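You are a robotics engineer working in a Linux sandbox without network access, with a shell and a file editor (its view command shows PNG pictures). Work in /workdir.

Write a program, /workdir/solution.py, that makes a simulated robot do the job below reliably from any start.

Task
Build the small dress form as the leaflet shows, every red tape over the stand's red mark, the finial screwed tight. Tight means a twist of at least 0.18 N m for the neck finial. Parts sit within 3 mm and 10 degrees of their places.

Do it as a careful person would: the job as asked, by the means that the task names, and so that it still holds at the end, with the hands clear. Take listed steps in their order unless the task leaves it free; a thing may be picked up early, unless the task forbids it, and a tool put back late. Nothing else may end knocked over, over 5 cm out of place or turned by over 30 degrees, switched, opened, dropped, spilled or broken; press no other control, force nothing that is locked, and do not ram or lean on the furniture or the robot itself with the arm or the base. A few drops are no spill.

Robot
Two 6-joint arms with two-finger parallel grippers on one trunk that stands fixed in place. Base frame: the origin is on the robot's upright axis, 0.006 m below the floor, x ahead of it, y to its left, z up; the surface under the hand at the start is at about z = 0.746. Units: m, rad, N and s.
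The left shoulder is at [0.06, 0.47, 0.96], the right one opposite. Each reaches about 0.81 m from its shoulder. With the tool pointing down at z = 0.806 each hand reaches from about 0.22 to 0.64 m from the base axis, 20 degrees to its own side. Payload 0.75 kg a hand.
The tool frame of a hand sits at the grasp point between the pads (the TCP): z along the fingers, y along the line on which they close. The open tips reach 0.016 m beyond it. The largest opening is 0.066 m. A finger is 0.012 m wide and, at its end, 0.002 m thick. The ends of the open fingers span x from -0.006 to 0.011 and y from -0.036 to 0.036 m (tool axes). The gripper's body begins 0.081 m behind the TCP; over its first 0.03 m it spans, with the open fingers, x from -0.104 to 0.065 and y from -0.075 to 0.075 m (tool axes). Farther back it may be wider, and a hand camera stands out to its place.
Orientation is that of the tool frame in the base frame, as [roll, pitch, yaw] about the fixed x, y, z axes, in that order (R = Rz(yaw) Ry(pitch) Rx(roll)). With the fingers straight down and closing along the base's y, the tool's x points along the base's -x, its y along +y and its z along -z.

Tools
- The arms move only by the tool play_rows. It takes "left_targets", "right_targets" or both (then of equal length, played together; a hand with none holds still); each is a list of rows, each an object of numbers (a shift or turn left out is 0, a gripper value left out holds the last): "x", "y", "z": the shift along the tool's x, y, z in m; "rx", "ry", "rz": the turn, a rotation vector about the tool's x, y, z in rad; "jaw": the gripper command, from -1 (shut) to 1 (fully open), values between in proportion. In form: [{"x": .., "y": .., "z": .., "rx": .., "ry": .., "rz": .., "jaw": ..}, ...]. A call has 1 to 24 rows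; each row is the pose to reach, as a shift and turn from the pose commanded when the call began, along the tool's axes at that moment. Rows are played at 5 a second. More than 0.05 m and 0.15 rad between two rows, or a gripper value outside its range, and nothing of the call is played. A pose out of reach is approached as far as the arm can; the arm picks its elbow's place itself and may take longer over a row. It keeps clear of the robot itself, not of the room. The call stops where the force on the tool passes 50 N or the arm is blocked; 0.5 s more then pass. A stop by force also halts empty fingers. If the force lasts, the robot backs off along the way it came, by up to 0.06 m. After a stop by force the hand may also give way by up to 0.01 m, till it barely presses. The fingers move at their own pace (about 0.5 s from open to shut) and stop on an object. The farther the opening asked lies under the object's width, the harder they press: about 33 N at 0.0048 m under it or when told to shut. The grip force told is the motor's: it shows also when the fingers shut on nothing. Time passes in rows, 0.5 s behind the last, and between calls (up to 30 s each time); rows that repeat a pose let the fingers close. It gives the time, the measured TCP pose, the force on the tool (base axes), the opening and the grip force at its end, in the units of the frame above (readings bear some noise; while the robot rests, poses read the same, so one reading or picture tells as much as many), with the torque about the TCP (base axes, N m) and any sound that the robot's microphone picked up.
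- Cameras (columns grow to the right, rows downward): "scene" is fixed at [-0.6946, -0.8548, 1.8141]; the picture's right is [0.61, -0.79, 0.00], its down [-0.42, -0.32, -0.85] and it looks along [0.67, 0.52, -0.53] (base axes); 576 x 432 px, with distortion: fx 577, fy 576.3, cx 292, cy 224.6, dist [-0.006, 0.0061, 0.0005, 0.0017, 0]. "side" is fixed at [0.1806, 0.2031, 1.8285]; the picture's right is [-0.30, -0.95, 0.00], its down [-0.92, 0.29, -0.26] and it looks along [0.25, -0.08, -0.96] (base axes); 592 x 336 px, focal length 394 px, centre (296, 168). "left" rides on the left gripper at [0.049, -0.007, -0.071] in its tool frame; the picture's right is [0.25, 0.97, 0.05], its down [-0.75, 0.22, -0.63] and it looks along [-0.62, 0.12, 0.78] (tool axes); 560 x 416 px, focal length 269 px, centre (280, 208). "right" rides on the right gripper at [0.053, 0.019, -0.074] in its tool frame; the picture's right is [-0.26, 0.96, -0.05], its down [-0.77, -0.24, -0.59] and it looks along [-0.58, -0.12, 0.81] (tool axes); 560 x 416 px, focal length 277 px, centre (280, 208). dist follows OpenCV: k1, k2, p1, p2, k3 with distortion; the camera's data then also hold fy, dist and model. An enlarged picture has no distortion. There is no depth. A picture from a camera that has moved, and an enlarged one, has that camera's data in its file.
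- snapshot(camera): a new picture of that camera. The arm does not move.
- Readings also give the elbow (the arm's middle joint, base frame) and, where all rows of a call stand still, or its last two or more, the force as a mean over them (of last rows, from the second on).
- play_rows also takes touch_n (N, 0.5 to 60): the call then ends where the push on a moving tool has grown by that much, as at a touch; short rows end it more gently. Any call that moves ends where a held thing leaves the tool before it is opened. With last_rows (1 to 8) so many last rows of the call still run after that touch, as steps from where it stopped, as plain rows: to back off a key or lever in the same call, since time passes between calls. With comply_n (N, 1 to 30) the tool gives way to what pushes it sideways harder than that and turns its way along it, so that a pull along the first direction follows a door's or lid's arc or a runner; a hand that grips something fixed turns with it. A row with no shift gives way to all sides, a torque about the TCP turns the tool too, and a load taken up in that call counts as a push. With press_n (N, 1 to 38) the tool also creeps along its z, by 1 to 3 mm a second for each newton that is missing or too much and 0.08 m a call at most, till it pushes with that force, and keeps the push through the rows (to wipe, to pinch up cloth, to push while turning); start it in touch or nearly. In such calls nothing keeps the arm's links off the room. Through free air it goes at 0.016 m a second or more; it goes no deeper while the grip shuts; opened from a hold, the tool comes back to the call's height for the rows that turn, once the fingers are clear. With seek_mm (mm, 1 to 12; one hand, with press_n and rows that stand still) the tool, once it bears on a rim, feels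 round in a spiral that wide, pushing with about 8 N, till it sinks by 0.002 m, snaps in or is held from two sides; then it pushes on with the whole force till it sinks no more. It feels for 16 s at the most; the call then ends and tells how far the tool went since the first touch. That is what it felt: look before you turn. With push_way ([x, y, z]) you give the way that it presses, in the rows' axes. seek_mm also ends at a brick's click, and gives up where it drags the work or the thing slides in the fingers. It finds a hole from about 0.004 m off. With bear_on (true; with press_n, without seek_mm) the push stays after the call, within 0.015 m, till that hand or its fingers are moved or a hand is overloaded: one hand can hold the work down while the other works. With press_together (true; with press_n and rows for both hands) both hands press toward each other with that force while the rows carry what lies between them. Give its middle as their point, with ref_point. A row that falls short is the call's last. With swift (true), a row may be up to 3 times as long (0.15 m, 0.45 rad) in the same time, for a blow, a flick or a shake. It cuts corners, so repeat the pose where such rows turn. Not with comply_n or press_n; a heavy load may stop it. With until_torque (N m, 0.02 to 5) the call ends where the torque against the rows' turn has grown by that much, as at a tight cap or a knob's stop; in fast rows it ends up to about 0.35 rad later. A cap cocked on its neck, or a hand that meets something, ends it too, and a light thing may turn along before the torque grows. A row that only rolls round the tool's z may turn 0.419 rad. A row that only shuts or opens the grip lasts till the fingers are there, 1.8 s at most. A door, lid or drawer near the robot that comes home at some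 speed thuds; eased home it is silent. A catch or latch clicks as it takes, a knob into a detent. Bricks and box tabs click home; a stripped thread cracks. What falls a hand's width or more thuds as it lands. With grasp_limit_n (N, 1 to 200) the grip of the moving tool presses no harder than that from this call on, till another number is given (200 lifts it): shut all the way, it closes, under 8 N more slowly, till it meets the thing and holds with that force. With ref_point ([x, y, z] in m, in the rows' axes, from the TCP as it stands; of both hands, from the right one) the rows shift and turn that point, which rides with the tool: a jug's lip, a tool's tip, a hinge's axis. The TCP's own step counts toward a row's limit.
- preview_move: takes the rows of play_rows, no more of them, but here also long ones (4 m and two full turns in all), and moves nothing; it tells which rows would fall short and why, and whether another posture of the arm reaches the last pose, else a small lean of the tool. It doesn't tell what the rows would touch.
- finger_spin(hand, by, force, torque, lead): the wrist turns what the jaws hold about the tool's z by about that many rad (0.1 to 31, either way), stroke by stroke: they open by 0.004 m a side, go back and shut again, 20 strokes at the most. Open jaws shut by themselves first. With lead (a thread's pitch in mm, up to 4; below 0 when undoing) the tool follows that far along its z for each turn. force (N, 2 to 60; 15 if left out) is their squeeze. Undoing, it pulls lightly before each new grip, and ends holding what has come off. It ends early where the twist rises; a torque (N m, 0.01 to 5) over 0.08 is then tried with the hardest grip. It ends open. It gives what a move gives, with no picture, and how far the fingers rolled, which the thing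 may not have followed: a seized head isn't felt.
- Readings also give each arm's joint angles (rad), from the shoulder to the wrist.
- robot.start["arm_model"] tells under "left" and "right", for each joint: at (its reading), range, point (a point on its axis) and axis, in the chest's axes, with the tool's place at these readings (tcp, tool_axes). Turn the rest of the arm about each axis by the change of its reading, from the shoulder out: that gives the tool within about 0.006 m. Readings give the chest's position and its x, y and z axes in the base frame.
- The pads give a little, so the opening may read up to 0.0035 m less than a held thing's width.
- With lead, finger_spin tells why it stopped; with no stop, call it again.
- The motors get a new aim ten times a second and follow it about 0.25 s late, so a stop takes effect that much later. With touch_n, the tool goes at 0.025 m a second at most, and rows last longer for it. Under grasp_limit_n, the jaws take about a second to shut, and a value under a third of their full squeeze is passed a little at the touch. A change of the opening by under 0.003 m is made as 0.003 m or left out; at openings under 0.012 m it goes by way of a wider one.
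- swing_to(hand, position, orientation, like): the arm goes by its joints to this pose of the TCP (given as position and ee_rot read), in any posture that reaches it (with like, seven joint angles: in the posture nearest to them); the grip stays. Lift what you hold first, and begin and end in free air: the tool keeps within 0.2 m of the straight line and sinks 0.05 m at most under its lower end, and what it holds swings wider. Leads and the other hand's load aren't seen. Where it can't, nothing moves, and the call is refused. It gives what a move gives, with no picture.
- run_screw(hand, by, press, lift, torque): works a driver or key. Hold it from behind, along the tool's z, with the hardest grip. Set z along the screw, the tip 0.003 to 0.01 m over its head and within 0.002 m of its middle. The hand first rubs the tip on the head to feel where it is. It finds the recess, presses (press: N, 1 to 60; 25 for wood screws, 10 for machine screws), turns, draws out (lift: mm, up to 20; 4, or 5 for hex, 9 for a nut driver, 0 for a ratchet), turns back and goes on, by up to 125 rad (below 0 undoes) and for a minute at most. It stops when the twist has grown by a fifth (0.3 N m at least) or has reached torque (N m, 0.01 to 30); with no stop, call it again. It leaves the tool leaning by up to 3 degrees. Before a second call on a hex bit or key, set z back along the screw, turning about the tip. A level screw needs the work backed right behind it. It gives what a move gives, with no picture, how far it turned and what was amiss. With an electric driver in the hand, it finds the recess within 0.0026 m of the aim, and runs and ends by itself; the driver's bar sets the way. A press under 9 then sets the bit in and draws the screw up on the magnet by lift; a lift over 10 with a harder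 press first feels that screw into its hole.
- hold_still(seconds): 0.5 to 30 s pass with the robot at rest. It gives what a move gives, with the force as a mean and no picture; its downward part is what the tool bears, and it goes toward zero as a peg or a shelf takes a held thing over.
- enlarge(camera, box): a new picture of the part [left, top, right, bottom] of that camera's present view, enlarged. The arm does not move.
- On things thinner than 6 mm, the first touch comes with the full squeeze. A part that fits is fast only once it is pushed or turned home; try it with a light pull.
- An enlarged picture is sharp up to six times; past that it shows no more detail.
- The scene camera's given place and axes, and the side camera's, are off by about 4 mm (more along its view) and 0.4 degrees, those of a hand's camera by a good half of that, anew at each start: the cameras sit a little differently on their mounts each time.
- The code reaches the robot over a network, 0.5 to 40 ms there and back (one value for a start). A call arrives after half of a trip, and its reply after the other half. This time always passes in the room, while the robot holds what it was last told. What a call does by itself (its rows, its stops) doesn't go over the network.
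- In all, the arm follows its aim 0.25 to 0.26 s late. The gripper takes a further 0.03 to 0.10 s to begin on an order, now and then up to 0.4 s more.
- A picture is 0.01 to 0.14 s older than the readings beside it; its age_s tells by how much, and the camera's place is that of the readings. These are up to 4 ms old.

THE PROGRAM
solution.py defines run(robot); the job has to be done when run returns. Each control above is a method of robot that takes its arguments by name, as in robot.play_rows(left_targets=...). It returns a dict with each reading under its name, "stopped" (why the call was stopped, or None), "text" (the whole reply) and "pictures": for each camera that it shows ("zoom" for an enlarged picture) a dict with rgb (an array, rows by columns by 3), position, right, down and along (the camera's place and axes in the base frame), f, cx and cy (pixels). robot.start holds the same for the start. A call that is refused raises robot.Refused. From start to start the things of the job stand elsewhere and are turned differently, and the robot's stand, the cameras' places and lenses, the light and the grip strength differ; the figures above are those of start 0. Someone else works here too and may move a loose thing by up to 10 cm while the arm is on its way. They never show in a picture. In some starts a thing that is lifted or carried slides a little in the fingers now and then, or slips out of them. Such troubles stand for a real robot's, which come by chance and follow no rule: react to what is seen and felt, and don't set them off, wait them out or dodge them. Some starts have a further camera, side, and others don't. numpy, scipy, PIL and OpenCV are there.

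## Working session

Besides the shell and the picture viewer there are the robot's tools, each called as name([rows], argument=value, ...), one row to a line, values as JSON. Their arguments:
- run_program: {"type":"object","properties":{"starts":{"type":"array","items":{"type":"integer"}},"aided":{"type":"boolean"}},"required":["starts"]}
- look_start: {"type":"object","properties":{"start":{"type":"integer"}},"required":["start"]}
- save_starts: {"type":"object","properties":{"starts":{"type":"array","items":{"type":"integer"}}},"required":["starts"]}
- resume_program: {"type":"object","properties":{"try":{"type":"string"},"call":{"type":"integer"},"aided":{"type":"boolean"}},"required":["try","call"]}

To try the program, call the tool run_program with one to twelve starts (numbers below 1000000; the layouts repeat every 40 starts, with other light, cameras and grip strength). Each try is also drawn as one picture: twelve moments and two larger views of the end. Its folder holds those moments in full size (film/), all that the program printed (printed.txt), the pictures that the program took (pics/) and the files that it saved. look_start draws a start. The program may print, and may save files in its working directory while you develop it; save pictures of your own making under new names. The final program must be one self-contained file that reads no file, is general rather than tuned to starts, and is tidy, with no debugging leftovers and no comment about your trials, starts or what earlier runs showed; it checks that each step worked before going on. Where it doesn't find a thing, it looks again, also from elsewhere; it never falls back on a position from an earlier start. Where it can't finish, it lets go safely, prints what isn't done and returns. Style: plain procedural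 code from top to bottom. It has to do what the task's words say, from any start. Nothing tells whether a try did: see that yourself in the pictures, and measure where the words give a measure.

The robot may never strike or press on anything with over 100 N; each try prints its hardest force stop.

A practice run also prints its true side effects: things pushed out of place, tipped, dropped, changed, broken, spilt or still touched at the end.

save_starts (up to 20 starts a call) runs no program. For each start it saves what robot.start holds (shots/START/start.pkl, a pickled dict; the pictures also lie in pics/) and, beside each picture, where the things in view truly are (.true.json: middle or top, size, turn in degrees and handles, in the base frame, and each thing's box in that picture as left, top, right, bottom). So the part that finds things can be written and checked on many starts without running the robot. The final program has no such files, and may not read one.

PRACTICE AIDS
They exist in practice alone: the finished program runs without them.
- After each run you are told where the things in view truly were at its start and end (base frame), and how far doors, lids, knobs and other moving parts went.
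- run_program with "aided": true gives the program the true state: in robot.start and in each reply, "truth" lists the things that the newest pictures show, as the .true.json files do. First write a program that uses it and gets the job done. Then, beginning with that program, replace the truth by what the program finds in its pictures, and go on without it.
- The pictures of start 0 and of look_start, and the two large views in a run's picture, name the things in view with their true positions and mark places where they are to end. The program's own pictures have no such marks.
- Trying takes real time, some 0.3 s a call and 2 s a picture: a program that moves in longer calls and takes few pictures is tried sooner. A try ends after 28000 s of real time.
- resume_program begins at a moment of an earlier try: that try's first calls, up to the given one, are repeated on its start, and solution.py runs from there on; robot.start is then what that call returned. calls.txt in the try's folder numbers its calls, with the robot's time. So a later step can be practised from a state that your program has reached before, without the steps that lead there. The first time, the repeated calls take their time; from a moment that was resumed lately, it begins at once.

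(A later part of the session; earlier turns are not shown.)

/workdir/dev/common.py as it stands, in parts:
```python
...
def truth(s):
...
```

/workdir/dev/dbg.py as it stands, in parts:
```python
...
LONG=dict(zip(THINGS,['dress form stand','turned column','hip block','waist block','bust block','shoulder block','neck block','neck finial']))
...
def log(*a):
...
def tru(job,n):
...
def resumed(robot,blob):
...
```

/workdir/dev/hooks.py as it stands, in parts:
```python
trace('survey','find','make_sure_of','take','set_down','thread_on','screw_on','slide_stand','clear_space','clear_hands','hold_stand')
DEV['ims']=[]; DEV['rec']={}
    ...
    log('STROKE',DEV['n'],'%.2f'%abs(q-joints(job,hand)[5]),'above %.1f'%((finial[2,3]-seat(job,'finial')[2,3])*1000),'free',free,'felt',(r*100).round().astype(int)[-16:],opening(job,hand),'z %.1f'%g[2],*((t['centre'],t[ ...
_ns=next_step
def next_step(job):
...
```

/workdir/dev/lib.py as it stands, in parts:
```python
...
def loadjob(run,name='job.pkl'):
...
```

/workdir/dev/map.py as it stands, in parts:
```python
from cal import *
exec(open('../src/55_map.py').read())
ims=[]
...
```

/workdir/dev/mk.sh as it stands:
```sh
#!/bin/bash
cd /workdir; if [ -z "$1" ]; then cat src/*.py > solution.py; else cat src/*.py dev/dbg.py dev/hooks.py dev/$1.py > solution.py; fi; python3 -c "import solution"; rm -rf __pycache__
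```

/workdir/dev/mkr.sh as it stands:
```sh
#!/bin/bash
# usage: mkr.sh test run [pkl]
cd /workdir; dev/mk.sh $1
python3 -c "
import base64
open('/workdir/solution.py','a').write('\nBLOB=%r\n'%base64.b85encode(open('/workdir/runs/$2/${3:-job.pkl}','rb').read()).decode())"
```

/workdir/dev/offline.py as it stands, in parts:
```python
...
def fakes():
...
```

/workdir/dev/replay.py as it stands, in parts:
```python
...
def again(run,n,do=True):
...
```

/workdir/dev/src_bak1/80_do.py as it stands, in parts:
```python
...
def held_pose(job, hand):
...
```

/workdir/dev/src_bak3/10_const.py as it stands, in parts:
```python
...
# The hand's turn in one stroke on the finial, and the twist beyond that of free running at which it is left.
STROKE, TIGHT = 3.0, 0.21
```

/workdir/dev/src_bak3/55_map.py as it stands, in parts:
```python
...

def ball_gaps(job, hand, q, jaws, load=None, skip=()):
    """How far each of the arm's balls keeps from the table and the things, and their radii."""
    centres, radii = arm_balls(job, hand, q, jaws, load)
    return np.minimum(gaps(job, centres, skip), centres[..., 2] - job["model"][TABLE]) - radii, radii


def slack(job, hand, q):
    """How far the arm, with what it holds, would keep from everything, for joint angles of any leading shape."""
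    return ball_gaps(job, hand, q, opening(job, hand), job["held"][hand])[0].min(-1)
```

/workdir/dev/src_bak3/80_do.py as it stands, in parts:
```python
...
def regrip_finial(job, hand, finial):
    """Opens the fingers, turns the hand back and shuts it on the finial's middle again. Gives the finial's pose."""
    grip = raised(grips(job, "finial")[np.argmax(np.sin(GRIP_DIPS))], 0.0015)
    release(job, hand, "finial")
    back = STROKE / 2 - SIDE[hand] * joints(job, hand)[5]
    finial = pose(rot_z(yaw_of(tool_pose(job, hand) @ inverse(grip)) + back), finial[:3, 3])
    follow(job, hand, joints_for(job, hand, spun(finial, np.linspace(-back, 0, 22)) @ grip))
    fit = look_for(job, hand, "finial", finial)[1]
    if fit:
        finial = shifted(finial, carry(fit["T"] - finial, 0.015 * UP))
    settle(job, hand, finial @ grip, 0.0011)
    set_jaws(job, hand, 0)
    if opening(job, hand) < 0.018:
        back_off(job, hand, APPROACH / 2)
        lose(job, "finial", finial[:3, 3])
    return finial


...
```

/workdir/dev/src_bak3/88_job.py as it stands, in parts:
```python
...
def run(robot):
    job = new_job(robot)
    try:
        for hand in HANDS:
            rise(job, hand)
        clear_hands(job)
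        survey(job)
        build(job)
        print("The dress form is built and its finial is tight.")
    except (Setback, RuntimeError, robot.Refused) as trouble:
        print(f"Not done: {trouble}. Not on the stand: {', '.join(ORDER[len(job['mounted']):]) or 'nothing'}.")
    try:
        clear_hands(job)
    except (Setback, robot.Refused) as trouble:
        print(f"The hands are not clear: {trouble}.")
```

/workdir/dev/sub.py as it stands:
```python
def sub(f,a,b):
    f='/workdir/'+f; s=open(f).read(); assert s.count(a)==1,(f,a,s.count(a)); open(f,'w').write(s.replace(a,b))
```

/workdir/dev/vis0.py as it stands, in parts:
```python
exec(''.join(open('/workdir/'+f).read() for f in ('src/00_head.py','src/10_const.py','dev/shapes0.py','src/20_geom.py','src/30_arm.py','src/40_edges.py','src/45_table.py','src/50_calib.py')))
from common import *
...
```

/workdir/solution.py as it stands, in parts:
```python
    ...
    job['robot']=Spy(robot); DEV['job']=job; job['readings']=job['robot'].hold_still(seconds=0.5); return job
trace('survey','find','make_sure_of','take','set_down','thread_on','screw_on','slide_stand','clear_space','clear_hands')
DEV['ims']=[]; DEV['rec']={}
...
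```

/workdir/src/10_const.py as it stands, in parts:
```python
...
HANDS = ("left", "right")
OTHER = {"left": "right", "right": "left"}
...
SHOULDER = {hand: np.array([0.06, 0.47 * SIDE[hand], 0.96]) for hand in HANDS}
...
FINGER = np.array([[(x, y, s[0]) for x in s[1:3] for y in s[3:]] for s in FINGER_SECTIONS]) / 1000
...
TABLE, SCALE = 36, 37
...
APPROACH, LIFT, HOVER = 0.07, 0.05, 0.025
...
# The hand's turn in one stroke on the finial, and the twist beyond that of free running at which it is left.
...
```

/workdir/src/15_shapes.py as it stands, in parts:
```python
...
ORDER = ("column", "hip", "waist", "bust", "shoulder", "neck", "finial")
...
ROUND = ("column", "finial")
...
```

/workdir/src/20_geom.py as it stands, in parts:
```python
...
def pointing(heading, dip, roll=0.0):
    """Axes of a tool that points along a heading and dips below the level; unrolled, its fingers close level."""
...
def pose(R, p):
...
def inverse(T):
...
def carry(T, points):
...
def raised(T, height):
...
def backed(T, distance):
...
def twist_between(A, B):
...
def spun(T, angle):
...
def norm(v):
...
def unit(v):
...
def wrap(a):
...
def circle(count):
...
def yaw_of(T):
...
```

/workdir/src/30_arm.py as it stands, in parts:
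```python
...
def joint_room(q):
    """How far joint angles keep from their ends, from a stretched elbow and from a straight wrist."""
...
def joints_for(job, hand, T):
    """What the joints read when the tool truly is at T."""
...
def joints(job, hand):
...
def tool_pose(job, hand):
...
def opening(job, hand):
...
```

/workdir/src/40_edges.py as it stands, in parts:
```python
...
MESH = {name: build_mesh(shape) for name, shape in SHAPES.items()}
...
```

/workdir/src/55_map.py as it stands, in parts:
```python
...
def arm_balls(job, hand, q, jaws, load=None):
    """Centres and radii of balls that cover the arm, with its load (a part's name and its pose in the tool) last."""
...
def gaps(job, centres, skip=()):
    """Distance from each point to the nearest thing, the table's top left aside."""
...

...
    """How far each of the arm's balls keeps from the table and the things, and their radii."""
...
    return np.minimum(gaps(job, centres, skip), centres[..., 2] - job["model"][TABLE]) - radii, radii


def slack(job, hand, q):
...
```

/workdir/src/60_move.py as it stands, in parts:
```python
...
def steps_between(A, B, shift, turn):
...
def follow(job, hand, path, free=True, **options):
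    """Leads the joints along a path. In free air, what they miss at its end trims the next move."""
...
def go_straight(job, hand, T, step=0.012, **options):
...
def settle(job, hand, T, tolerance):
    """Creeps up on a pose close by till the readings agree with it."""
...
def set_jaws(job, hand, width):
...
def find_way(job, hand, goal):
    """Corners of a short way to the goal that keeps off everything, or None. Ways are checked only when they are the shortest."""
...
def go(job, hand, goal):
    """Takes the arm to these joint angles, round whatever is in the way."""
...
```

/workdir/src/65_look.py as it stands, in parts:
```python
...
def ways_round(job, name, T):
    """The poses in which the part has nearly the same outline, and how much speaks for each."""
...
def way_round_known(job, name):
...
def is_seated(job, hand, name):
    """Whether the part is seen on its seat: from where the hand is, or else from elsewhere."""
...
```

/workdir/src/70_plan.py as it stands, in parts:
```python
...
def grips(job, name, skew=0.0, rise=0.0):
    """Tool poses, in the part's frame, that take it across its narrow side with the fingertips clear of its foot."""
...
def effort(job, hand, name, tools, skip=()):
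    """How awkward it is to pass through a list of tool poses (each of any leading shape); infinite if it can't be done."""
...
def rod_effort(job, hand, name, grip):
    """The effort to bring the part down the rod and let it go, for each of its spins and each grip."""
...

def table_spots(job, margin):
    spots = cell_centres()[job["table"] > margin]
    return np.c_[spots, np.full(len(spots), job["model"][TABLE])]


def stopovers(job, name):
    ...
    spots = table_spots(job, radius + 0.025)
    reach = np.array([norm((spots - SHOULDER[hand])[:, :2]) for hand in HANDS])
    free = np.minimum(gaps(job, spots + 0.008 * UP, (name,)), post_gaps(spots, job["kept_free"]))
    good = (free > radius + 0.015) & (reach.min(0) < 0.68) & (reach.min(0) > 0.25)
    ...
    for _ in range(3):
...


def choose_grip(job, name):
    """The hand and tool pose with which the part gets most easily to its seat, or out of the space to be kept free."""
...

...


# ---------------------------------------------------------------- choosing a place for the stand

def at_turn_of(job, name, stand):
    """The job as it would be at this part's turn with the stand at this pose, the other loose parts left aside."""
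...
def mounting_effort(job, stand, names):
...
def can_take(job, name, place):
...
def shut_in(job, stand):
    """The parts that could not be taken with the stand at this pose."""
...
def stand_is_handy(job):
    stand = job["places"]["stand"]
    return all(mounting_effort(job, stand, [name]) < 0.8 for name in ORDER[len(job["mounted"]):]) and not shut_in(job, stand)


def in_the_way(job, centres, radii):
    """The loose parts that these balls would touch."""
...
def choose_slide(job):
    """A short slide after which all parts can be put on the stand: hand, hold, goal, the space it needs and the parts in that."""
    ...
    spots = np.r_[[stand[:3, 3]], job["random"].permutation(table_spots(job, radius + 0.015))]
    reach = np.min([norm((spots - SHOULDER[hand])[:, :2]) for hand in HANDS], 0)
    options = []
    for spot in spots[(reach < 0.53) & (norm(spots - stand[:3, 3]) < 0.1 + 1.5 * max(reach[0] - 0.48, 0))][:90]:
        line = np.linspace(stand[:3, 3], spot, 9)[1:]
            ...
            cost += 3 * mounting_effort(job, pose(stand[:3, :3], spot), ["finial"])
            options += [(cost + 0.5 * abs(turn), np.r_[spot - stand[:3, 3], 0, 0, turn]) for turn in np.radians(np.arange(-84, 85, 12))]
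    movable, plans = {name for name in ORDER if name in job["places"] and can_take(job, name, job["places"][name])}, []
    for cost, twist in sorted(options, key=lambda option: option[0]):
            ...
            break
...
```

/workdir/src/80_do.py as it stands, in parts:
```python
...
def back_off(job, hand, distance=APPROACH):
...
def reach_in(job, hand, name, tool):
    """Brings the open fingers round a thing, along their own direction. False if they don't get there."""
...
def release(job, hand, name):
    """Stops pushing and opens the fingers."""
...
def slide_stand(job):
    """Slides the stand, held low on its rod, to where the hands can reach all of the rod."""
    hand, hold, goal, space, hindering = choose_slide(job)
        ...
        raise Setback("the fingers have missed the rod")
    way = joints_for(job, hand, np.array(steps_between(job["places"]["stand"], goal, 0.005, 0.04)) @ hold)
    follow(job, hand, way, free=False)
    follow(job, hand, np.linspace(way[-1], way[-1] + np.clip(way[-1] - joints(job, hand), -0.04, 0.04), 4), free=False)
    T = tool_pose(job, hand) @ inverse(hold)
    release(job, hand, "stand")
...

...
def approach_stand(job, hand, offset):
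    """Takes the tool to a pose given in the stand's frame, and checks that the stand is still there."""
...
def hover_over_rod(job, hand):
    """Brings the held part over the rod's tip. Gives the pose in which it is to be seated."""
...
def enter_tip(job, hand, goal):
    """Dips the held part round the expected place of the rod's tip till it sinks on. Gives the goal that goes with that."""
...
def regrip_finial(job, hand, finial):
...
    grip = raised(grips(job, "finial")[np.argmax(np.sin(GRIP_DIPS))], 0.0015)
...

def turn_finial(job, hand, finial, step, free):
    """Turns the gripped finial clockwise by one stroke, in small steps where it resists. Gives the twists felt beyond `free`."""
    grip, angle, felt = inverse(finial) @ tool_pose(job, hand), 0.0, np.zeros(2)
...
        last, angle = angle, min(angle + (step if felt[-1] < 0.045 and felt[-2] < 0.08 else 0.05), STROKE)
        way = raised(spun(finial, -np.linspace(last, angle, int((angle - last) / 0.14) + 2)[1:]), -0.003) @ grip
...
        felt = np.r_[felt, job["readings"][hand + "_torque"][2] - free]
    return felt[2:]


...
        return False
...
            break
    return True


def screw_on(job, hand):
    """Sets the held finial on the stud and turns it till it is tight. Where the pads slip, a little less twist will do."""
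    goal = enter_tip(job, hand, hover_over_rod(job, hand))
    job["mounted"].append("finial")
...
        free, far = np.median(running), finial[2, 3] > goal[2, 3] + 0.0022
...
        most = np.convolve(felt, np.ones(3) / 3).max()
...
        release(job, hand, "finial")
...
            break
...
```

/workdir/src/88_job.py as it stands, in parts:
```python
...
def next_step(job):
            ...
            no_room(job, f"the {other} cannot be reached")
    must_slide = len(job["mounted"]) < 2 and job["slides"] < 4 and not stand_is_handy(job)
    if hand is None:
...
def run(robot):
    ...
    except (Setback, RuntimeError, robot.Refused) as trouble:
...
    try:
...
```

```bash
cd /workdir/dev && python3 - <<'E'
from sub import sub
sub('src/10_const.py','STROKE, TIGHT = 3.0, 0.21','STROKE, TIGHT = 3.0, 0.245')
sub('src/55_map.py','''    """How far the arm, with what it holds, would keep from everything, for joint angles of any leading shape."""
    return ball_gaps(job, hand, q, opening(job, hand), job["held"][hand])[0].min(-1)
''','''    """How far the arm, with what it holds, would keep from things and the other arm, for joint angles of any leading shape."""
    centres, radii = arm_balls(job, hand, q, opening(job, hand), job["held"][hand])
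    others, sizes = arm_balls(job, OTHER[hand], joints(job, OTHER[hand]), opening(job, OTHER[hand]))
    apart = (norm(centres[..., None, :] - others) - sizes).min(-1)
    return (np.min([gaps(job, centres), centres[..., 2] - job["model"][TABLE], apart], 0) - radii).min(-1)
''')
sub('src/55_map.py','''def ball_gaps(job, hand, q, jaws, load=None, skip=()):''','''def ball_gaps(job, hand, q, jaws, skip):''')
sub('src/55_map.py','''    centres, radii = arm_balls(job, hand, q, jaws, load)
''','''    centres, radii = arm_balls(job, hand, q, jaws)
''')
sub('src/70_plan.py','''# ---------------------------------------------------------------- choosing a place for the stand
''','''def choose_press(job, hand, middle):
    """The tool pose that sets the fingertips on the foot of a stand with this middle; None if they cannot get there."""
    dips = np.radians([[41], [139]])
    R = pointing(circle(48) + np.pi * (dips > np.pi / 2), dips).reshape(-1, 3, 3)
    tips = np.r_[middle[:2], job["model"][TABLE] + 0.017] - unit(R[..., 2] * [1, 1, 0]) * 0.042 * job["model"][SCALE]
    T = pose(R, tips - R @ FINGER[0].mean(0))
    loose = dict(job, places={name: P for name, P in job["places"].items() if name != "stand"})
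    cost = effort(loose, hand, "stand", [backed(T, APPROACH), backed(T, APPROACH / 2), T])
    cost += np.exp(-joint_room(joints_for(job, hand, raised(T, -0.02))) / 0.1)
    return T[cost.argmin()] if np.isfinite(cost.min()) else None


# ---------------------------------------------------------------- choosing a place for the stand
''')
s=open('/workdir/src/80_do.py').read()
a=s.index('def turn_finial(')
s=s[:a]+'''def turn_finial(job, hand, finial, step, free):
    """Turns the gripped finial clockwise by one stroke, in small steps where it resists. Gives the twists felt beyond `free`."""
    grip, angle, felt = inverse(finial) @ tool_pose(job, hand), 0.0, np.zeros(2)
    while angle < STROKE and felt[-3:].mean() < TIGHT and (felt > 0.5 * TIGHT).sum() < 12:
        last, angle = angle, min(angle + (step if felt[-1] < 0.045 and felt[-2] < 0.08 else 0.05), STROKE)
        way = raised(spun(finial, -np.linspace(last, angle, int((angle - last) / 0.14) + 2)[1:]), -0.003) @ grip
        if not follow(job, hand, joints_for(job, hand, way), free=False, until_torque=1.2 * TIGHT):
            return np.r_[felt[2:], 1.2 * TIGHT]
        felt = np.r_[felt, job["readings"][hand + "_torque"][2] - free]
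    return felt[2:]


def hold_stand(job, hand, middle):
    """Presses the stand's foot onto the table with the shut fingertips, so that it cannot turn. False if they don't get there."""
    T = choose_press(job, hand, middle)
    if T is None or not go(job, hand, joints_for(job, hand, backed(raised(T, 0.01), APPROACH))):
        return False
    go_straight(job, hand, raised(T, 0.01), jaws=0)
    settle(job, hand, raised(T, 0.01), 0.002)
    for depth in np.arange(0.004, 0.035, 0.005):
        if not follow(job, hand, [joints_for(job, hand, raised(T, -depth))], free=False) or job["readings"][hand + "_ft_force"][2] > 13:
            break
    return True


def screw_on(job, hand):
    """Sets the held finial on the stud and turns it till it is tight. Where the pads slip, a little less twist will do."""
    goal = enter_tip(job, hand, hover_over_rod(job, hand))
    job["mounted"].append("finial")
    finial, running, stiff_strokes, holding = pose(goal[:3, :3], held_pose(job, hand)[:3, 3]), [0.035] * 3, 0, False
    for _ in range(32):
        free, far = np.median(running), finial[2, 3] > goal[2, 3] + 0.0022
        felt = turn_finial(job, hand, finial, 0.05 if stiff_strokes else STROKE if far else 0.2, free)
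        most = np.convolve(felt, np.ones(3) / 3).max()
        running += list(free + felt[felt < 0.07 + 0.05 * far])
        tight = most >= TIGHT - 0.01 * np.clip(stiff_strokes - 1, 0, 5)
        stiff_strokes += most > 0.08
        release(job, hand, "finial")
        if tight or stiff_strokes > 8:
            break
        if stiff_strokes and not holding:
            holding = hold_stand(job, OTHER[hand], finial[:3, 3])
        finial = regrip_finial(job, hand, finial)
    else:
        release(job, hand, "finial")
    back_off(job, hand, APPROACH / 2)
    if holding:
        go_straight(job, OTHER[hand], raised(tool_pose(job, OTHER[hand]), 0.012), 0.004, free=False)
        back_off(job, OTHER[hand])
    if not tight or not is_seated(job, hand, "finial"):
        job["mounted"].remove("finial")
        raise RuntimeError("the finial is not screwed down tight")
'''
s=s.replace('''    """Opens the fingers, turns the hand back and shuts it on the finial's middle again. Gives the finial's pose."""''','''    """Turns the open hand back and shuts it on the finial's middle again. Gives the finial's pose."""''').replace('''0.0015)
    release(job, hand, "finial")
    back = ''','''0.0015)
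    back = ''').replace('''        job["mounted"].remove("finial")
''','')
open('/workdir/src/80_do.py','w').write(s)
sub('src/88_job.py','''        print(f"Not done: {trouble}. Not on the stand: {', '.join(ORDER[len(job['mounted']):]) or 'nothing'}.")''','''        print(f"Not done: {trouble}. Still to be fitted: {', '.join(ORDER[len(job['mounted']):] or ORDER[-1:])}.")''')
sub('dev/hooks.py',"'clear_space','clear_hands')","'clear_space','clear_hands','hold_stand')")
E
python3 - <<'E'
from lib import *
for r in sorted(glob.glob('../runs/029_*')+glob.glob('../runs/03[01]_*')):
    j=loadjob(r[8:])
    if 'stand' not in j['places']: continue
    p=j['places']['stand'][:3,3]; h=max(HANDS,key=lambda h:norm(p-SHOULDER[h])); T=choose_press(j,h,p)
    print(r[17:],'%.2f'%norm((p-SHOULDER[h])[:2]),None if T is None else '%.2f'%joint_room(joints_for(j,h,T)),end=' | ')
print(); print([ (s,round(max(norm((j['places']['stand'][:3,3]-SHOULDER[h])[:2]) for h in HANDS),2)) for s,j in __import__('offline').fakes() if max(norm((j['places']['stand'][:3,3]-SHOULDER[h])[:2]) for h in HANDS)>0.73])
j=loadjob('031_start28'); j['clearance']=1
for n in ['hip']:
    print([rod_effort(j,h,n,grips(j,n)).min() for h in HANDS],[rod_effort(at_turn_of(j,n,j['places']['stand']),h,n,grips(j,n)).min() for h in HANDS])
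    for o in j['places']:
        if o not in('stand',n): k=dict(j,places={a:b for a,b in j['places'].items() if a!=o}); print(o,[rod_effort(k,h,n,grips(j,n)).min() for h in HANDS],choose_grip(k,n) is not None)
E
```

```text
1 0.64 0.36 | 10 0.71 None | 11 0.65 0.30 | 12 0.65 0.27 | 13 0.64 0.35 | 17 0.58 0.44 | 2 0.68 0.28 | 4 0.66 0.26 | 6 0.81 None | 7 0.72 0.15 | 8 0.59 0.42 | 9 0.74 0.10 | 10 0.75 0.10 | 11 0.65 0.32 | 12 0.64 0.32 | 14 0.61 0.40 | 15 0.69 0.23 | 16 0.62 0.32 | 17 0.61 0.36 | 18 0.71 0.17 | 19 0.64 0.31 | 20 0.58 0.44 | 4 0.68 0.24 | 9 0.74 0.10 | 21 0.65 0.30 | 22 0.61 0.39 | 23 0.68 0.25 | 24 0.58 0.40 | 25 0.65 0.30 | 26 0.56 0.46 | 28 0.70 0.20 | 29 0.65 0.30 | 30 0.62 0.39 | 31 0.65 0.34 | 32 0.72 0.16 | 49 0.74 0.12 | 
[(6, np.float64(0.81)), (9, np.float64(0.74)), (34, np.float64(0.79))]
[np.float64(inf), np.float64(inf)] [np.float64(inf), np.float64(inf)]
neck [np.float64(inf), np.float64(inf)] False
bust [np.float64(inf), np.float64(inf)] False
shoulder [np.float64(inf), np.float64(inf)] False
finial [np.float64(inf), np.float64(inf)] False
waist [np.float64(inf), np.float64(inf)] False
```

```bash
cd /workdir/dev && grep -c hold_stand ../src/80_do.py && tail -22 ../runs/031_start28/log.txt | head -12 | cut -c1-140; python3 - <<'E'
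from lib import *
j=loadjob('031_start28'); n='hip'; print(j['slides'],j['mounted'],j['clearance'],j['places']['stand'][:3,3],np.degrees(yaw_of(j['places']['stand'])))
for c in (1,0.9,0.5,0.01):
    j['clearance']=c
    print(c,stand_is_handy(j),[rod_effort(j,h,n,grips(j,n)).min().round(2) for h in HANDS],[rod_effort(at_turn_of(j,n,j['places']['stand']),h,n,grips(j,n))[0].round(2) for h in HANDS][0])
for o in j['places']:
    if o not in('stand',n): k=dict(j,places={a:b for a,b in j['places'].items() if a!=o}); print(o,[rod_effort(k,h,n,grips(j,n)).min().round(2) for h in HANDS],choose_grip(k,n) is not None)
E
```

```text
2
  in hand 259 column 0.99 1.0 opening 0.0264 moved [ 0.1  0.4 -0.2 -0.   0.  -0. ] err [-7.2  5.6  0.   0.   0. ]
  AT TIP column left true miss [1.93 0.02] yaw -0.0
  lower 218 (tip-8) lag 0.3 [0.19 0.47] [0.0, -0.8, 2.1]
  lower 200 (tip-26) lag 1.0 [-1.19 -0.5 ] [-0.2, -1.4, 2.0]
  lower 181 (tip-45) lag 1.0 [-0.98 -0.8 ] [-3.4, 0.1, 3.4]
  lower 141 (tip-85) lag 1.1 [-0.19 -1.  ] [-2.7, -0.8, 2.7]
  lower 101 (tip-125) lag 1.2 [-1.04 -1.03] [-3.7, 0.6, 3.2]
  lower 61 (tip-165) lag -1.3 [-2.73 -0.08] [-2.2, 3.1, 1.6]
  lower 21 (tip-205) lag -0.9 [-2.5  -0.02] [-2.3, 2.4, 3.2]
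  lower -7 (tip-233) lag 7.1 [-1.46 -1.53] [-13.2, 10.9, 15.1]
  look 275 left column True 0.95 0.89 off [-1.7 -1.2  0.5  0.   0.   0.5] err [-7.   5.7 -0.5  0.   0. ]
 SETBACK 275 the hip cannot be brought to the rod
4 ['column'] 0.0025329516211914085 [0.44 0.12 0.73] 140.80539043105
1 False [np.float64(inf), np.float64(inf)] [inf inf inf inf inf inf inf inf inf inf inf inf inf inf inf inf inf inf]
0.9 False [np.float64(inf), np.float64(inf)] [inf inf inf inf inf inf inf inf inf inf inf inf inf inf inf inf inf inf]
0.5 False [np.float64(inf), np.float64(inf)] [inf inf inf inf inf inf inf inf inf inf inf inf inf inf inf inf inf inf]
0.01 False [np.float64(inf), np.float64(inf)] [inf inf inf inf inf inf inf inf inf inf inf inf inf inf inf inf inf inf]
neck [np.float64(inf), np.float64(inf)] False
bust [np.float64(inf), np.float64(inf)] False
shoulder [np.float64(inf), np.float64(inf)] False
finial [np.float64(inf), np.float64(inf)] False
waist [np.float64(inf), np.float64(inf)] False
```

```bash
cd /workdir/dev && grep SETBACK ../runs/031_start28/log.txt | uniq -c; cat > dbgslide.py <<'E'
from lib import *
job=loadjob(sys.argv[1],'job0.pkl'); import collections
stand, radius = job["places"]["stand"], MESH["stand"]["radius"] * job["model"][SCALE]
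print('shut',shut_in(job,stand),'movable',{n for n in ORDER if can_take(job,n,job['places'][n])})
G=choose_slide.__globals__; C=collections.Counter(); bh=best_hold; si=shut_in
def b(job,way):
    r=bh(job,way); C['hold',len(r)>1 and tuple(sorted(in_the_way(job,*r[3])|in_the_way(job,way[1:,:3,3],radius)))]+=1; return r
def s(job,T):
    r=si(job,T); C['shut',tuple(r)]+=1; return r
G.update(best_hold=b,shut_in=s); t=time.time()
try: r=choose_slide(job); print(r[0],twist_between(stand,r[2]),r[4])
except Setback as e: print(e)
print(C,time.time()-t)
E
python3 dbgslide.py 031_start28
```

```text
     10  SETBACK 275 the hip cannot be brought to the rod
shut set() movable {'finial', 'column', 'neck', 'waist', 'hip', 'bust', 'shoulder'}
left [ 0.    0.    0.    0.    0.   -0.42] set()
Counter({('hold', ()): 21, ('shut', ()): 21}) 3.1403965950012207
```

```bash
cd /workdir/dev && sed -n 2,24p ../runs/031_start28/log.txt | cut -c1-150; python3 - <<'E'
from lib import *
for f in sorted(glob.glob('../runs/031_start28/job[0-9]*.pkl'),key=lambda f:int(f.split('job')[1][:-4]))[:6]:
    j=loadjob('031_start28',f.split('/')[-1]); print(f[-10:],j['places']['stand'][:3,3]*1000,np.degrees(yaw_of(j['places']['stand'])))
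j=loadjob('031_start28','job0.pkl'); h,hold,goal,_,_=choose_slide(j); print(hold, joints_for(j,h,j['places']['stand']@hold), joints_for(j,h,goal@hold))
E
```

```text
 > survey call 8 t 20 cpu 0
 > make_sure_of neck call 129 t 108 cpu 23
  look 132 right neck True 0.88 1.0 off [-0.1 -0.   0.9  0.1  0.  89.9] err [-7.6  4.9  1.6  0.8  0. ]
 > slide_stand call 132 t 118 cpu 24
  > clear_space call 132 t 118 cpu 27
  look 138 left stand True 0.97 1.0 off [-0.2 -0.6  0.3 -0.1  0.   0. ] err [-6.6  5.   0.6  1.   0. ]
  look 140 left stand True 0.95 1.0 off [-0.1  0.2  0.5  0.  -0.  -0.1] err [-6.7  5.3  0.9  1.   0. ]
  look 143 right stand True 0.97 0.46 off [-0.5  3.2 -1.8 -0.1  0.1  0.3] err [-7.2  8.4 -1.6  1.3  0. ]
  look 157 left stand True 0.76 1.0 off [-0.7 -0.8 -0.6 -0.1  0.2 18.2] err [-6.8  5.7 -0.5 -4.6  0. ]
  look 160 left stand True 0.81 1.0 off [-0.4  0.1 -0.2 -0.   0.  -0.4] err [-7.1  5.7 -0.   0.6  0. ]
 > slide_stand call 160 t 176 cpu 28
  > clear_space call 160 t 176 cpu 31
  look 162 left stand True 0.91 1.0 off [0.2 0.  0.2 0.1 0.  0.4] err [-6.7  5.6  0.4  1.   0. ]
  look 165 left stand True 0.91 0.78 off [ 0.8 -0.3  0.8 -0.1  0.1  0. ] err [-5.9  5.3  0.9  1.   0. ]
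  look 169 right stand False 0.96 0.44 missing False
  look 183 left stand True 0.7 1.0 off [-1.8 -2.1  0.8 -0.   0.2 -2. ] err [ -7.    4.8   0.7 -25.4   0. ]
  look 186 left stand True 0.86 1.0 off [ 0.7  0.9  0.  -0.  -0.1 -0.1] err [-6.3  5.7 -0.1  0.9  0. ]
 > slide_stand call 186 t 236 cpu 33
  > clear_space call 186 t 236 cpu 36
  look 188 left stand True 0.9 0.93 off [-0.2  0.5 -0.5 -0.  -0.   0.1] err [-6.7  5.6 -0.8  0.9  0. ]
  look 190 left stand False 0.65 1.0 missing False
  look 193 left stand True 0.95 0.9 off [ 0.6  0.3  0.1  0.1 -0.   0.1] err [-6.1  5.9 -0.4  1.1  0. ]
  look 197 right stand False 0.96 0.45 missing False
8/job0.pkl [438.65 115.58 731.29] 140.99848894160093
job132.pkl [438.65 115.58 731.29] 140.99848894160093
job160.pkl [438.06 115.64 731.13] 140.61941376350143
job186.pkl [438.5  115.14 730.63] 140.87874022008725
job216.pkl [439.22 115.64 730.24] 140.9738104044849
job242.pkl [439.68 115.87 730.15] 140.80539043105
[[-0.   -1.   -0.    0.  ]
 [-0.66  0.   -0.75  0.  ]
 [ 0.75  0.   -0.66  0.04]
 [ 0.    0.    0.    1.  ]] [ 1.05  1.06  1.01 -0.79  1.42 -1.02] [ 1.07  0.87  1.44 -1.01  1.03 -1.04]
```

```bash
cd /workdir/dev && python3 - <<'E'
from sub import sub
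sub('src/80_do.py','''    way = joints_for(job, hand, np.array(steps_between(job["places"]["stand"], goal, 0.005, 0.04)) @ hold)
    follow(job, hand, way, free=False)
    follow(job, hand, np.linspace(way[-1], way[-1] + np.clip(way[-1] - joints(job, hand), -0.04, 0.04), 4), free=False)
''','''    poses = [job["places"]["stand"]] * 3 + steps_between(job["places"]["stand"], goal, 0.005, 0.04) + [goal] * 2
    way = joints_for(job, hand, raised(np.array(poses), 0.008) @ hold)
    follow(job, hand, way, free=False)
    follow(job, hand, np.linspace(way[-1], way[-1] + np.clip(way[-1] - joints(job, hand), -0.02, 0.02), 4), free=False)
    go_straight(job, hand, raised(goal, -0.002) @ hold, 0.003, free=False)
''')
sub('src/80_do.py','"""Slides the stand, held low on its rod, to where','"""Slides the stand, held low on its rod and eased off the table, to where')
sub('src/70_plan.py','''    stand = job["places"]["stand"]
    return all(mounting_effort(job, stand, [name]) < 0.8 for name in ORDER[len(job["mounted"]):]) and not shut_in(job, stand)
''','''    """Whether both hands reach the stand, all parts can be put on it, and it bars the way to none."""
    stand = job["places"]["stand"]
    return (reaches(stand[:3, 3]).max() < 0.755 and not shut_in(job, stand)
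            and all(mounting_effort(job, stand, [name]) < 0.8 for name in ORDER[len(job["mounted"]):]))
''')
sub('src/70_plan.py','''def table_spots(job, margin):''','''def reaches(spots):
    """The level distance of spots from either shoulder."""
    return np.array([norm((spots - SHOULDER[hand])[..., :2]) for hand in HANDS])


def table_spots(job, margin):''')
sub('src/70_plan.py','''    reach = np.array([norm((spots - SHOULDER[hand])[:, :2]) for hand in HANDS])
''','''    reach = reaches(spots)
''')
sub('src/70_plan.py','''    reach = np.min([norm((spots - SHOULDER[hand])[:, :2]) for hand in HANDS], 0)
    options = []
    for spot in spots[(reach < 0.53) & (norm(spots - stand[:3, 3]) < 0.1 + 1.5 * max(reach[0] - 0.48, 0))][:90]:''','''    (near, far), options = np.sort(reaches(spots), 0), []
    longest = 0.1 + 1.5 * max(near[0] - 0.48, far[0] - 0.76, 0)
    for spot in spots[(near < 0.53) & (far < 0.735) & (norm(spots - stand[:3, 3]) < longest)][:90]:''')
sub('dev/hooks.py','_ns=next_step','''_cs=choose_slide
def choose_slide(job):
    r=_cs(job); log('SLIDE',r[0],job['places']['stand'][:2,3]*1000,np.degrees(yaw_of(job['places']['stand'])),'to',r[2][:2,3]*1000,np.degrees(yaw_of(r[2])),r[4]); return r
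_ms=measure_stand
def measure_stand(job,hand):
    _ms(job,hand); log('STAND',job['places']['stand'][:2,3]*1000,np.degrees(yaw_of(job['places']['stand'])))
_hs=hold_stand
def hold_stand(job,hand,m):
    a=tru(job,'stand'); r=_hs(job,hand,m); f=job['readings'][hand+'_ft_force']; b=tru(job,'stand'); log('HOLD',r,f,(carry(tool_pose(job,hand),FINGER[0].mean(0))-np.r_[m[:2],job['model'][TABLE]])*1000,*((np.subtract(b['centre'],a['centre'])*1000,b['tilt']) if a else ())); return r
_ns=next_step''')
E
cd ..; dev/mkr.sh t11 031_start28 job132.pkl
```

```text
(no output)
```

resume_program(try="031_start28", call=132, aided=true)

```text
start 28: the program ran to its end; ended at 1166 s after 608 calls; force stops 0; side effects: none; picture: runs/033_start28/film.png
truly, at the start (base frame, m): dress form stand middle [0.445, 0.11, 0.854], turned 140.0 degrees; turned column middle [0.232, 0.114, 0.753], turned -23.0 degrees; hip block middle [0.297, -0.222, 0.753], turned 25.0 degrees; waist block middle [0.477, 0.313, 0.751], turned 138.0 degrees; bust block middle [0.563, 0.048, 0.75], turned -107.0 degrees; shoulder block middle [0.356, 0.32, 0.747], turned 64.0 degrees; neck block middle [0.413, 0.256, 0.74], turned 126.0 degrees; neck finial middle [0.457, -0.067, 0.745], turned -123.0 degrees
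truly, at the end (base frame, m): dress form stand middle [0.438, 0.116, 0.854], turned 123.0 degrees; turned column middle [0.438, 0.116, 0.773], turned 110.0 degrees; hip block middle [0.436, 0.115, 0.817], turned 123.0 degrees; waist block middle [0.437, 0.116, 0.859], turned 123.0 degrees; bust block middle [0.44, 0.118, 0.898], turned 121.0 degrees; shoulder block middle [0.438, 0.116, 0.933], turned 121.0 degrees; neck block middle [0.438, 0.116, 0.958], turned 120.0 degrees; neck finial middle [0.438, 0.116, 0.982], turned 65.0 degrees; needle box middle [0.298, -0.434, 0.739], turned 47.0 degrees; floss box middle [0.178, -0.398, 0.74], turned 31.0 degrees; pink mailer left inner wall middle [0.249, -0.571, 0.732], turned to 0.0 degrees (shut 90.0, open 0.0); black thread cone middle [0.493, 0.517, 0.792], turned 57.0 degrees; pink mailer left wall top middle [0.243, -0.608, 0.732], turned to 0.0 degrees (shut 90.0, open 0.0)
truly, parts that move: pink mailer left inner wall turns from 90 (shut) to 0 (open) degrees: 0 at the start, 0 to 0 on the way, 0 at the end; pink mailer left wall top turns from 90 (shut) to 0 (open) degrees: 0 at the start, 0 to 0 on the way, 0 at the end; pink mailer left outer wall turns from 90 (shut) to 0 (open) degrees: -0 at the start, -0 to -0 on the way, -0 at the end; pink mailer left back ear turns from 90 (shut) to 0 (open) degrees: 0 at the start, 0 to 0 on the way, 0 at the end; pink mailer left lid wing turns from 90 (shut) to 0 (open) degrees: 0 at the start, 0 to 0 on the way, 0 at the end
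built
```

```bash
cd /workdir && grep -E "SLIDE|STAND" runs/033_start28/log.txt | head -7 | cut -c1-120; grep -E "STROKE|HOLD|ODD" runs/033_start28/log.txt | tail -7 | cut -c1-200
```

```text
  SLIDE left [438.65 115.58] 140.9985 to [438.65 115.58] 116.9985 set()
  STAND [438.39 115.6 ] 140.9325
  STAND [436.26 116.78] 139.1674
  SLIDE left [436.26 116.78] 139.1674 to [436.26 116.78] 115.1674 set()
  STAND [437.14 115.8 ] 139.887
  STAND [434.71 118.34] 133.4439
  SLIDE left [434.71 118.34] 133.4439 to [434.71 118.34] 109.4439 set()
  STROKE 484 2.98 above 2.7 free 0.04 felt [0] 0.0233 z 22.3 [0.437, 0.115, 0.983] 38.0 123.0
  STROKE 505 2.98 above 2.3 free 0.04 felt [-1  0 -4  0  0 -4 -3 -1 -1  0 -2 -1  0  2  1] 0.0231 z 22.1 [0.437, 0.115, 0.983] -133.0 123.0
  STROKE 526 2.98 above 1.7 free 0.04 felt [ 2  1  2 -1 -1  1 -2 -3  0  4  1  0  1  1  1] 0.0231 z 22.2 [0.437, 0.115, 0.983] 56.0 123.0
  STROKE 547 2.99 above 1.7 free 0.04 felt [ 0 -2 -1 -2  0 -1 -2 -4 -1 -1  0  2 -3  4  1] 0.0233 z 22.1 [0.437, 0.115, 0.982] -116.0 123.0
  STROKE 575 2.97 above 1.0 free 0.04 felt [-3 -2  2  0  2  1  8  6 12 12 16 13 15 19 20 13] 0.0233 z 22.7 [0.437, 0.115, 0.982] 73.0 123.0
  HOLD True [-11.7, -17.4, 16.6] [ -8.85 -36.66  15.77] [0. 0. 0.] 0
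  STROKE 594 0.22 above 0.4 free 0.04 felt [23 21 23 29 27] 0.0231 z 22.1 [0.438, 0.116, 0.982] 65.0 123.0
```

```bash
cd /workdir/dev && python3 - <<'E'
from lib import *
import re
for r in sorted(glob.glob('../runs/029_*')+glob.glob('../runs/03[01]_*')):
    L=open(r+'/log.txt').read(); calls=[int(c) for c in re.findall(r'> slide_stand call (\d+)',L)]
    fs=sorted(int(f.split('job')[1][:-4]) for f in glob.glob(r+'/job[0-9]*.pkl')); o=[]
    rec=pickle.load(open(r+'/rec.pkl','rb'))
    for c in sorted(set(calls)):
        nx=[f for f in fs if f>c]
        if not nx: continue
        a=loadjob(r[8:],'job%d.pkl'%(c if c in fs else 0)); b=loadjob(r[8:],'job%d.pkl'%nx[0])
        if 'stand' not in b['places']: continue
        A,B=a['places']['stand'],b['places']['stand']; G=[v[0][3] for k,v in sorted(rec.items()) if c<k<=nx[0] and v[0][2]=='stand']
        if not G: continue
        g=max(G,key=lambda T:abs(twist_between(A,T)[5]))
        o.append('%dmm %d/%d°'%(norm(B[:3,3]-A[:3,3])*1000,np.degrees(twist_between(A,B)[5]),np.degrees(twist_between(A,g)[5])))
    if o: print(r[17:],o,end='; ')
E
```

```text
11 ['37mm 0/0°']; 12 ['61mm 0/0°']; 13 ['13mm 0/0°']; 17 ['0mm 0/0°']; 2 ['63mm 0/0°']; 4 ['82mm 12/12°']; 7 ['127mm 0/0°']; 8 ['38mm 0/-1°']; 10 ['40mm 0/0°']; 11 ['25mm 0/0°']; 12 ['53mm 0/0°']; 14 ['34mm 0/0°']; 15 ['63mm 12/12°']; 16 ['61mm -1/-1°']; 17 ['71mm 0/1°']; 20 ['117mm 0/0°']; 4 ['63mm 12/12°']; 9 ['1mm 0/0°']; 21 ['105mm 0/0°']; 22 ['154mm 3/3°']; 23 ['37mm 0/0°']; 25 ['32mm -12/-12°', '16mm 0/0°']; 28 ['0mm 0/-23°', '0mm 0/-23°', '0mm 0/-23°', '0mm 0/-24°']; 29 ['21mm 0/0°']; 30 ['121mm 0/0°']; 32 ['122mm 23/24°']; 49 ['62mm 0/0°']; 
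```

```bash
cd /workdir && cat > dev/t12.py <<'E'
def run(robot):
    job=resumed(robot,BLOB)
    try:
        hand, hold, goal, space, hindering = choose_slide(job)
        approach_stand(job, hand, backed(hold, APPROACH)); S=job['places']['stand']
        reach_in(job, hand, "stand", S @ hold); set_jaws(job, hand, 0)
        def st(m):
            f=job['readings'][hand+'_ft_force']; t=tru(job,'stand'); log(m,(twist_between(S@hold,tool_pose(job,hand))*np.repeat([1000,57.3],3)).round(1),f,opening(job,hand),t['centre'],t['yaw'],t['tilt'],t['foot_top_z'])
        st('grip')
        for h in (0.004,0.008,0.012,0.016,0.02):
            go_straight(job,hand,raised(S,h)@hold,0.003,free=False); st('up %.0f'%(h*1000))
        go_straight(job,hand,raised(goal,h)@hold,0.005,free=False); st('turned')
        go_straight(job,hand,raised(goal,0)@hold,0.003,free=False); st('down')
        release(job,hand,'stand'); st('free'); back_off(job,hand)
    except Exception: log(traceback.format_exc()); print('CRASH',traceback.format_exc()[-200:])
E
dev/mkr.sh t12 031_start28 job132.pkl
```

```text
(no output)
```

resume_program(try="031_start28", call=132, aided=true)

```text
start 28: the program ran to its end; ended at 166 s after 32 calls; force stops 0; side effects: none; picture: runs/034_start28/film.png
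truly, at the start (base frame, m): dress form stand middle [0.445, 0.11, 0.854], turned 140.0 degrees; turned column middle [0.232, 0.114, 0.753], turned -23.0 degrees; hip block middle [0.297, -0.222, 0.753], turned 25.0 degrees; waist block middle [0.477, 0.313, 0.751], turned 138.0 degrees; bust block middle [0.563, 0.048, 0.75], turned -107.0 degrees; shoulder block middle [0.356, 0.32, 0.747], turned 64.0 degrees; neck block middle [0.413, 0.256, 0.74], turned 126.0 degrees; neck finial middle [0.457, -0.067, 0.745], turned -123.0 degrees
truly, at the end (base frame, m): dress form stand middle [0.442, 0.116, 0.854], turned 126.0 degrees; turned column middle [0.232, 0.114, 0.753], turned -23.0 degrees; hip block middle [0.297, -0.222, 0.753], turned 25.0 degrees; waist block middle [0.477, 0.313, 0.751], turned 138.0 degrees; bust block middle [0.563, 0.048, 0.75], turned -107.0 degrees; shoulder block middle [0.356, 0.32, 0.747], turned 64.0 degrees; neck block middle [0.413, 0.256, 0.74], turned 126.0 degrees; neck finial middle [0.457, -0.067, 0.745], turned -123.0 degrees; pencil cup middle [0.665, -0.123, 0.778], turned -3.0 degrees; dress form leaflet middle [0.699, 0.285, 0.857], turned -98.0 degrees; needle box middle [0.298, -0.434, 0.739], turned 47.0 degrees; floss box middle [0.178, -0.398, 0.74], turned 31.0 degrees; pink mailer left inner wall middle [0.249, -0.571, 0.732], turned to 0.0 degrees (shut 90.0, open 0.0); black thread cone middle [0.493, 0.517, 0.792], turned 57.0 degrees
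truly, parts that move: pink mailer left inner wall turns from 90 (shut) to 0 (open) degrees: 0 at the start, 0 to 0 on the way, 0 at the end
```

```bash
cd /workdir && cut -c1-170 runs/034_start28/log.txt
```

```text
 SLIDE left [438.65 115.58] 140.9985 to [438.65 115.58] 116.9985 set()
 look 8 right stand False 0.94 0.44 missing False
 grip [-0.4  0.2 -0.9 -0.3 -0.   0. ] [0.0, 0.9, 1.5] 0.0077 [0.445, 0.11, 0.854] 140.0 0 [0.731, 0.977]
 up 4 [-1.5  0.8 -0.2 -0.1  0.5  0.2] [-2.3, 4.4, -10.9] 0.0077 [0.444, 0.11, 0.854] 140.0 0 [0.731, 0.977]
 up 8 [-1.8  0.8 -0.3 -0.1  0.7  0.3] [1.5, -4.8, -10.7] 0.0077 [0.444, 0.111, 0.854] 140.0 0 [0.731, 0.977]
 up 12 [-2.3  1.7  0.2  0.3  1.1  0.1] [1.5, -4.1, -12.4] 0.0077 [0.443, 0.111, 0.854] 140.0 0 [0.731, 0.977]
 up 16 [-3.1  2.  -0.   0.4  1.3  0.3] [5.2, -7.0, -13.0] 0.0077 [0.442, 0.112, 0.854] 140.0 0 [0.731, 0.977]
 up 20 [-4.6  3.7  0.6  0.8  1.3  0.3] [7.2, -13.3, -14.4] 0.0077 [0.441, 0.113, 0.854] 141.0 0 [0.731, 0.978]
 turned [ -4.2   7.8   0.7   0.9   1.5 -23. ] [6.1, -7.8, -14.5] 0.0079 [0.441, 0.115, 0.854] 127.0 1 [0.731, 0.978]
 down [ -3.3   7.7  -0.7   0.3   0.7 -22.5] [-14.0, 17.0, 9.8] 0.0079 [0.442, 0.116, 0.854] 126.0 0 [0.731, 0.977]
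 free [ -2.6   6.8  -1.4   0.4   0.6 -22.6] [-3.3, 4.9, 1.4] 0.0517 [0.442, 0.116, 0.854] 126.0 0 [0.731, 0.977]
```

```bash
cd /workdir/dev && python3 - <<'E'
from sub import sub
sub('src/70_plan.py','''            options += [(cost + 0.5 * abs(turn), np.r_[spot - stand[:3, 3], 0, 0, turn]) for turn in np.radians(np.arange(-84, 85, 12))]
''','''            for turn in np.radians(np.arange(-84, 85, 12)):
                # The fingers can only turn the heavy foot while it slides.
                stuck = max(abs(turn) - 6 * norm(spot - stand[:3, 3]), 0)
                options.append((cost + 0.5 * abs(turn) + 10 * stuck, np.r_[spot - stand[:3, 3], 0, 0, turn]))
''')
sub('src/80_do.py','raised(np.array(poses), 0.008)','raised(np.array(poses), 0.01)')
sub('src/88_job.py','job["slides"] < 4','job["slides"] < 6')
E
(timeout 560 python3 sim.py 031_start28 029_start6 34 33 35 36 > a.txt 2>&1 &) ; timeout 500 python3 sim.py 37 38 39 0 3 5 27; sleep 15; cat a.txt; python3 - <<'E'
from lib import *
job=loadjob('031_start25','job442.pkl'); h,T=choose_grip(job,'neck'); g=joints_for(job,h,backed(T,APPROACH)); print(h,joints(job,h),g,slack(job,h,np.array([joints(job,h),g])))
print([find_way(job,h,g) is not None for _ in range(10)])
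E
grep -B7 "SETBACK 598" ../runs/031_start23/log.txt | cut -c1-150
```

```text
37 14s  co:L45> [Sl 180mm -24° 7s] co:L34 hi:L90> hi:R34 wa:L90> wa:R34 bu:R110> bu:R45 sh:R110 ne:R125s18 fi:R90^
38 3s  co:R34 hi:L34s18 wa:L34 bu:R125> bu:R45 sh:L125 ne:R45^ fi:L90^
39 11s  [Sr 93mm 0° 3s] co:R34 hi:R139s9 wa:R34 bu:L110> bu:R45 sh:L110> sh:R125 ne:R125 fi:L125^> fi:R90^
0 15s  hi:L110> [Sl 142mm 0° 5s] co:L110> co:L34 hi:L34 wa:L45 bu:R110> bu:L34 sh:R60> sh:L60 ne:L90 fi:R125^> fi:L90^
3 4s  co:L34 hi:L139s18 wa:L139 bu:R60 sh:R125> sh:R60 ne:R60^ fi:L90^
5 10s  [Sl 67mm 0° 2s] co:R34 hi:R110> hi:R34 wa:L60> wa:L45 bu:L45> bu:L45 sh:R45 ne:R45s9^ fi:L90^
27 14s  co:L45> [Sl 99mm 0° 6s] co:L34 hi:R34s9 wa:R28 bu:L60 sh:R110> sh:L110 ne:R60^> ne:L110 fi:L90^
031_start28 12s  [Sl 35mm 12° 3s] co:L34 hi:R90> hi:L34 wa:L139 bu:R34s18^> bu:L60 sh:L60 ne:L125 fi:R125^> fi:L90^
029_start6 10s  [Sl 85mm 0° 2s] co:L34 hi:L34 wa:L110> wa:L34 bu:L75> bu:L45 sh:L75 ne:L125 fi:L110^> fi:L90^
34 16s  hi:R110> [Sr 86mm 0° 6s] co:L34 hi:R34 wa:L90> wa:R34 bu:L45> bu:R45 sh:L110> sh:R125 ne:R110 fi:L125^> fi:R90^
33 12s  [Sl 44mm 12° 3s] co:L34 hi:L90> hi:L34 wa:L45> wa:L34 bu:L110> bu:L60 sh:L90 ne:R45^ fi:R125^> fi:L90^
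35 10s  [Sl 52mm 0° 3s] co:R34 hi:R34 wa:L110> wa:L34 bu:L34 sh:L60> sh:R125 ne:R125 fi:L125^> fi:R90^
36 5s  co:L34 hi:L125s9> hi:L34 wa:L60 bu:R45s9> bu:L45 sh:L75s9 ne:L110 fi:L90^
left [ 1.38  0.84  0.86 -0.48  1.66  2.19] [ 0.71  0.87  1.04 -0.09  0.86 -2.82] [0.07 0.01]
[True, True, True, True, False, True, False, False, True, True]
 look 587 right stand True 0.94 0.59 off [ 2.3  0.1 -0.9 -0.  -0.   0.6] err [-4.8 -5.  -1.2  0.3  0. ]
 look 590 right stand True 0.95 0.93 off [-0.4  0.6 -0.5  0.   0.1 -0.8] err [-5.3 -4.4 -0.8 -0.5  0. ]
 > take right neck call 590 t 914 cpu 60
  look 593 right neck True 0.94 1.0 off [ 0.9 -2.  -0.5  0.2 -0.1  1.1] err [ -4.6  -5.4  -0.4 179.4   0. ]
  ODD 594 play_rows {'right hand out of reach, approached as far as the arm can': 'row 16 (row 16: joint 2 at its end (1 is at the shoulder); short by
  ODD 595 play_rows {'right hand out of reach, approached as far as the arm can': 'row 1 (row 1: joint 2 at its end (1 is at the shoulder); short by 0
  ODD 596 play_rows {'right hand out of reach, approached as far as the arm can': 'row 2 (row 2: joint 2 at its end (1 is at the shoulder); short by 0
 SETBACK 598 the neck is not where it should be
```

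```bash
cd /workdir/dev && cat > votes.py <<'E'
from lib import *
V={}
for r in sorted(sum([glob.glob('../runs/%s_*'%a) for a in sys.argv[1:]],[])):
    j=loadjob(r[8:],'job0.pkl'); s=int(r.split('start')[1]); T=truth(s%40)
    for n,P in j['places'].items():
        if n in ROUND or LONG[n] not in T: continue
        e=np.degrees(wrap(yaw_of(P)-np.radians(T[LONG[n]]['yaw']))); P2=spun(P,np.radians(-e)); v=ways_round(j,n,P2)[1]
        if n!='stand': V.setdefault(n,[]).append((v[0],v[1:].max()))
        if abs(e)>12 and way_round_known(j,n): print(r[8:],n,'wrong',round(e),v[:4])
for n,v in V.items(): v=np.array(v); print(n,'true',np.sort(v[:,0]).round(1)[:22],'\n  false',np.sort(v[:,1]).round(1)[-8:])
E
python3 votes.py 029 030 031; python3 - <<'E'
from lib import *
for f in sorted(glob.glob('../runs/031_start23/job[0-9]*.pkl'),key=lambda f:int(f.split('job')[1][:-4])):
    j=loadjob('031_start23',f.split('/')[-1])
    if 'neck' in j['places']:
        o=(round(np.degrees(yaw_of(j['places']['neck']))),ways_round(j,'neck',j['places']['neck'])[1].round(2).tolist())
        if o!=globals().get('last'): print(f[-10:],o)
        last=o
E
```

```text
029_start9 stand wrong -36 [ 1.19  1.09 -1.02 -1.6 ]
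030_start15 neck wrong -180 [ 0.  -0.4 -0.8 -0.4]
031_start23 neck wrong 178 [ 0.6 -0.4  0.  -1.2]
031_start24 neck wrong -179 [ 1.2  -1.19 -0.4   0.  ]
bust true [0.  0.  0.  0.  0.6 0.6 0.6 0.6 0.6 0.6 0.6 0.6 1.2 1.2 1.2 1.2 1.2 1.2 1.2 1.2 1.2 1.8] 
  false [0. 0. 0. 0. 0. 0. 0. 0.]
neck true [0.  0.  0.  0.  0.  0.  0.  0.  0.  0.  0.  0.  0.  0.2 0.6 0.6 0.6 0.6 0.6 0.6 0.6 0.6] 
  false [0.  0.  0.  0.  0.  0.  0.  0.2]
shoulder true [-0.3  0.   0.   0.   0.   0.   0.   0.   0.6  0.6  0.6  0.6  0.6  0.6  0.6  1.2  1.2  1.2  1.2  1.2  1.2  1.2] 
  false [-0.4 -0.4 -0.4 -0.4 -0.4  0.   0.   0. ]
waist true [0.  0.  0.  0.  0.  0.  0.  0.  0.  0.  0.  0.  0.  0.  0.  0.  0.  0.  0.  0.2 0.2 0.6] 
  false [0. 0. 0. 0. 0. 0. 0. 0.]
hip true [0.  0.  0.  0.  0.  0.  0.  0.  0.  0.  0.  0.6 0.6 0.6 0.6 0.6 0.6 0.6 0.6 1.2 1.2 1.2] 
  false [0. 0. 0. 0. 0. 0. 0. 0.]
3/job0.pkl (105, [0.0, -1.2, 0.6, -0.4])
job609.pkl (-74, [0.0, 0.0, -0.4, -0.39])
job612.pkl (-74, [0.6, 0.0, -0.4, -0.39])
job630.pkl (98, [1.1, 0.0, 0.0, 0.0])
```

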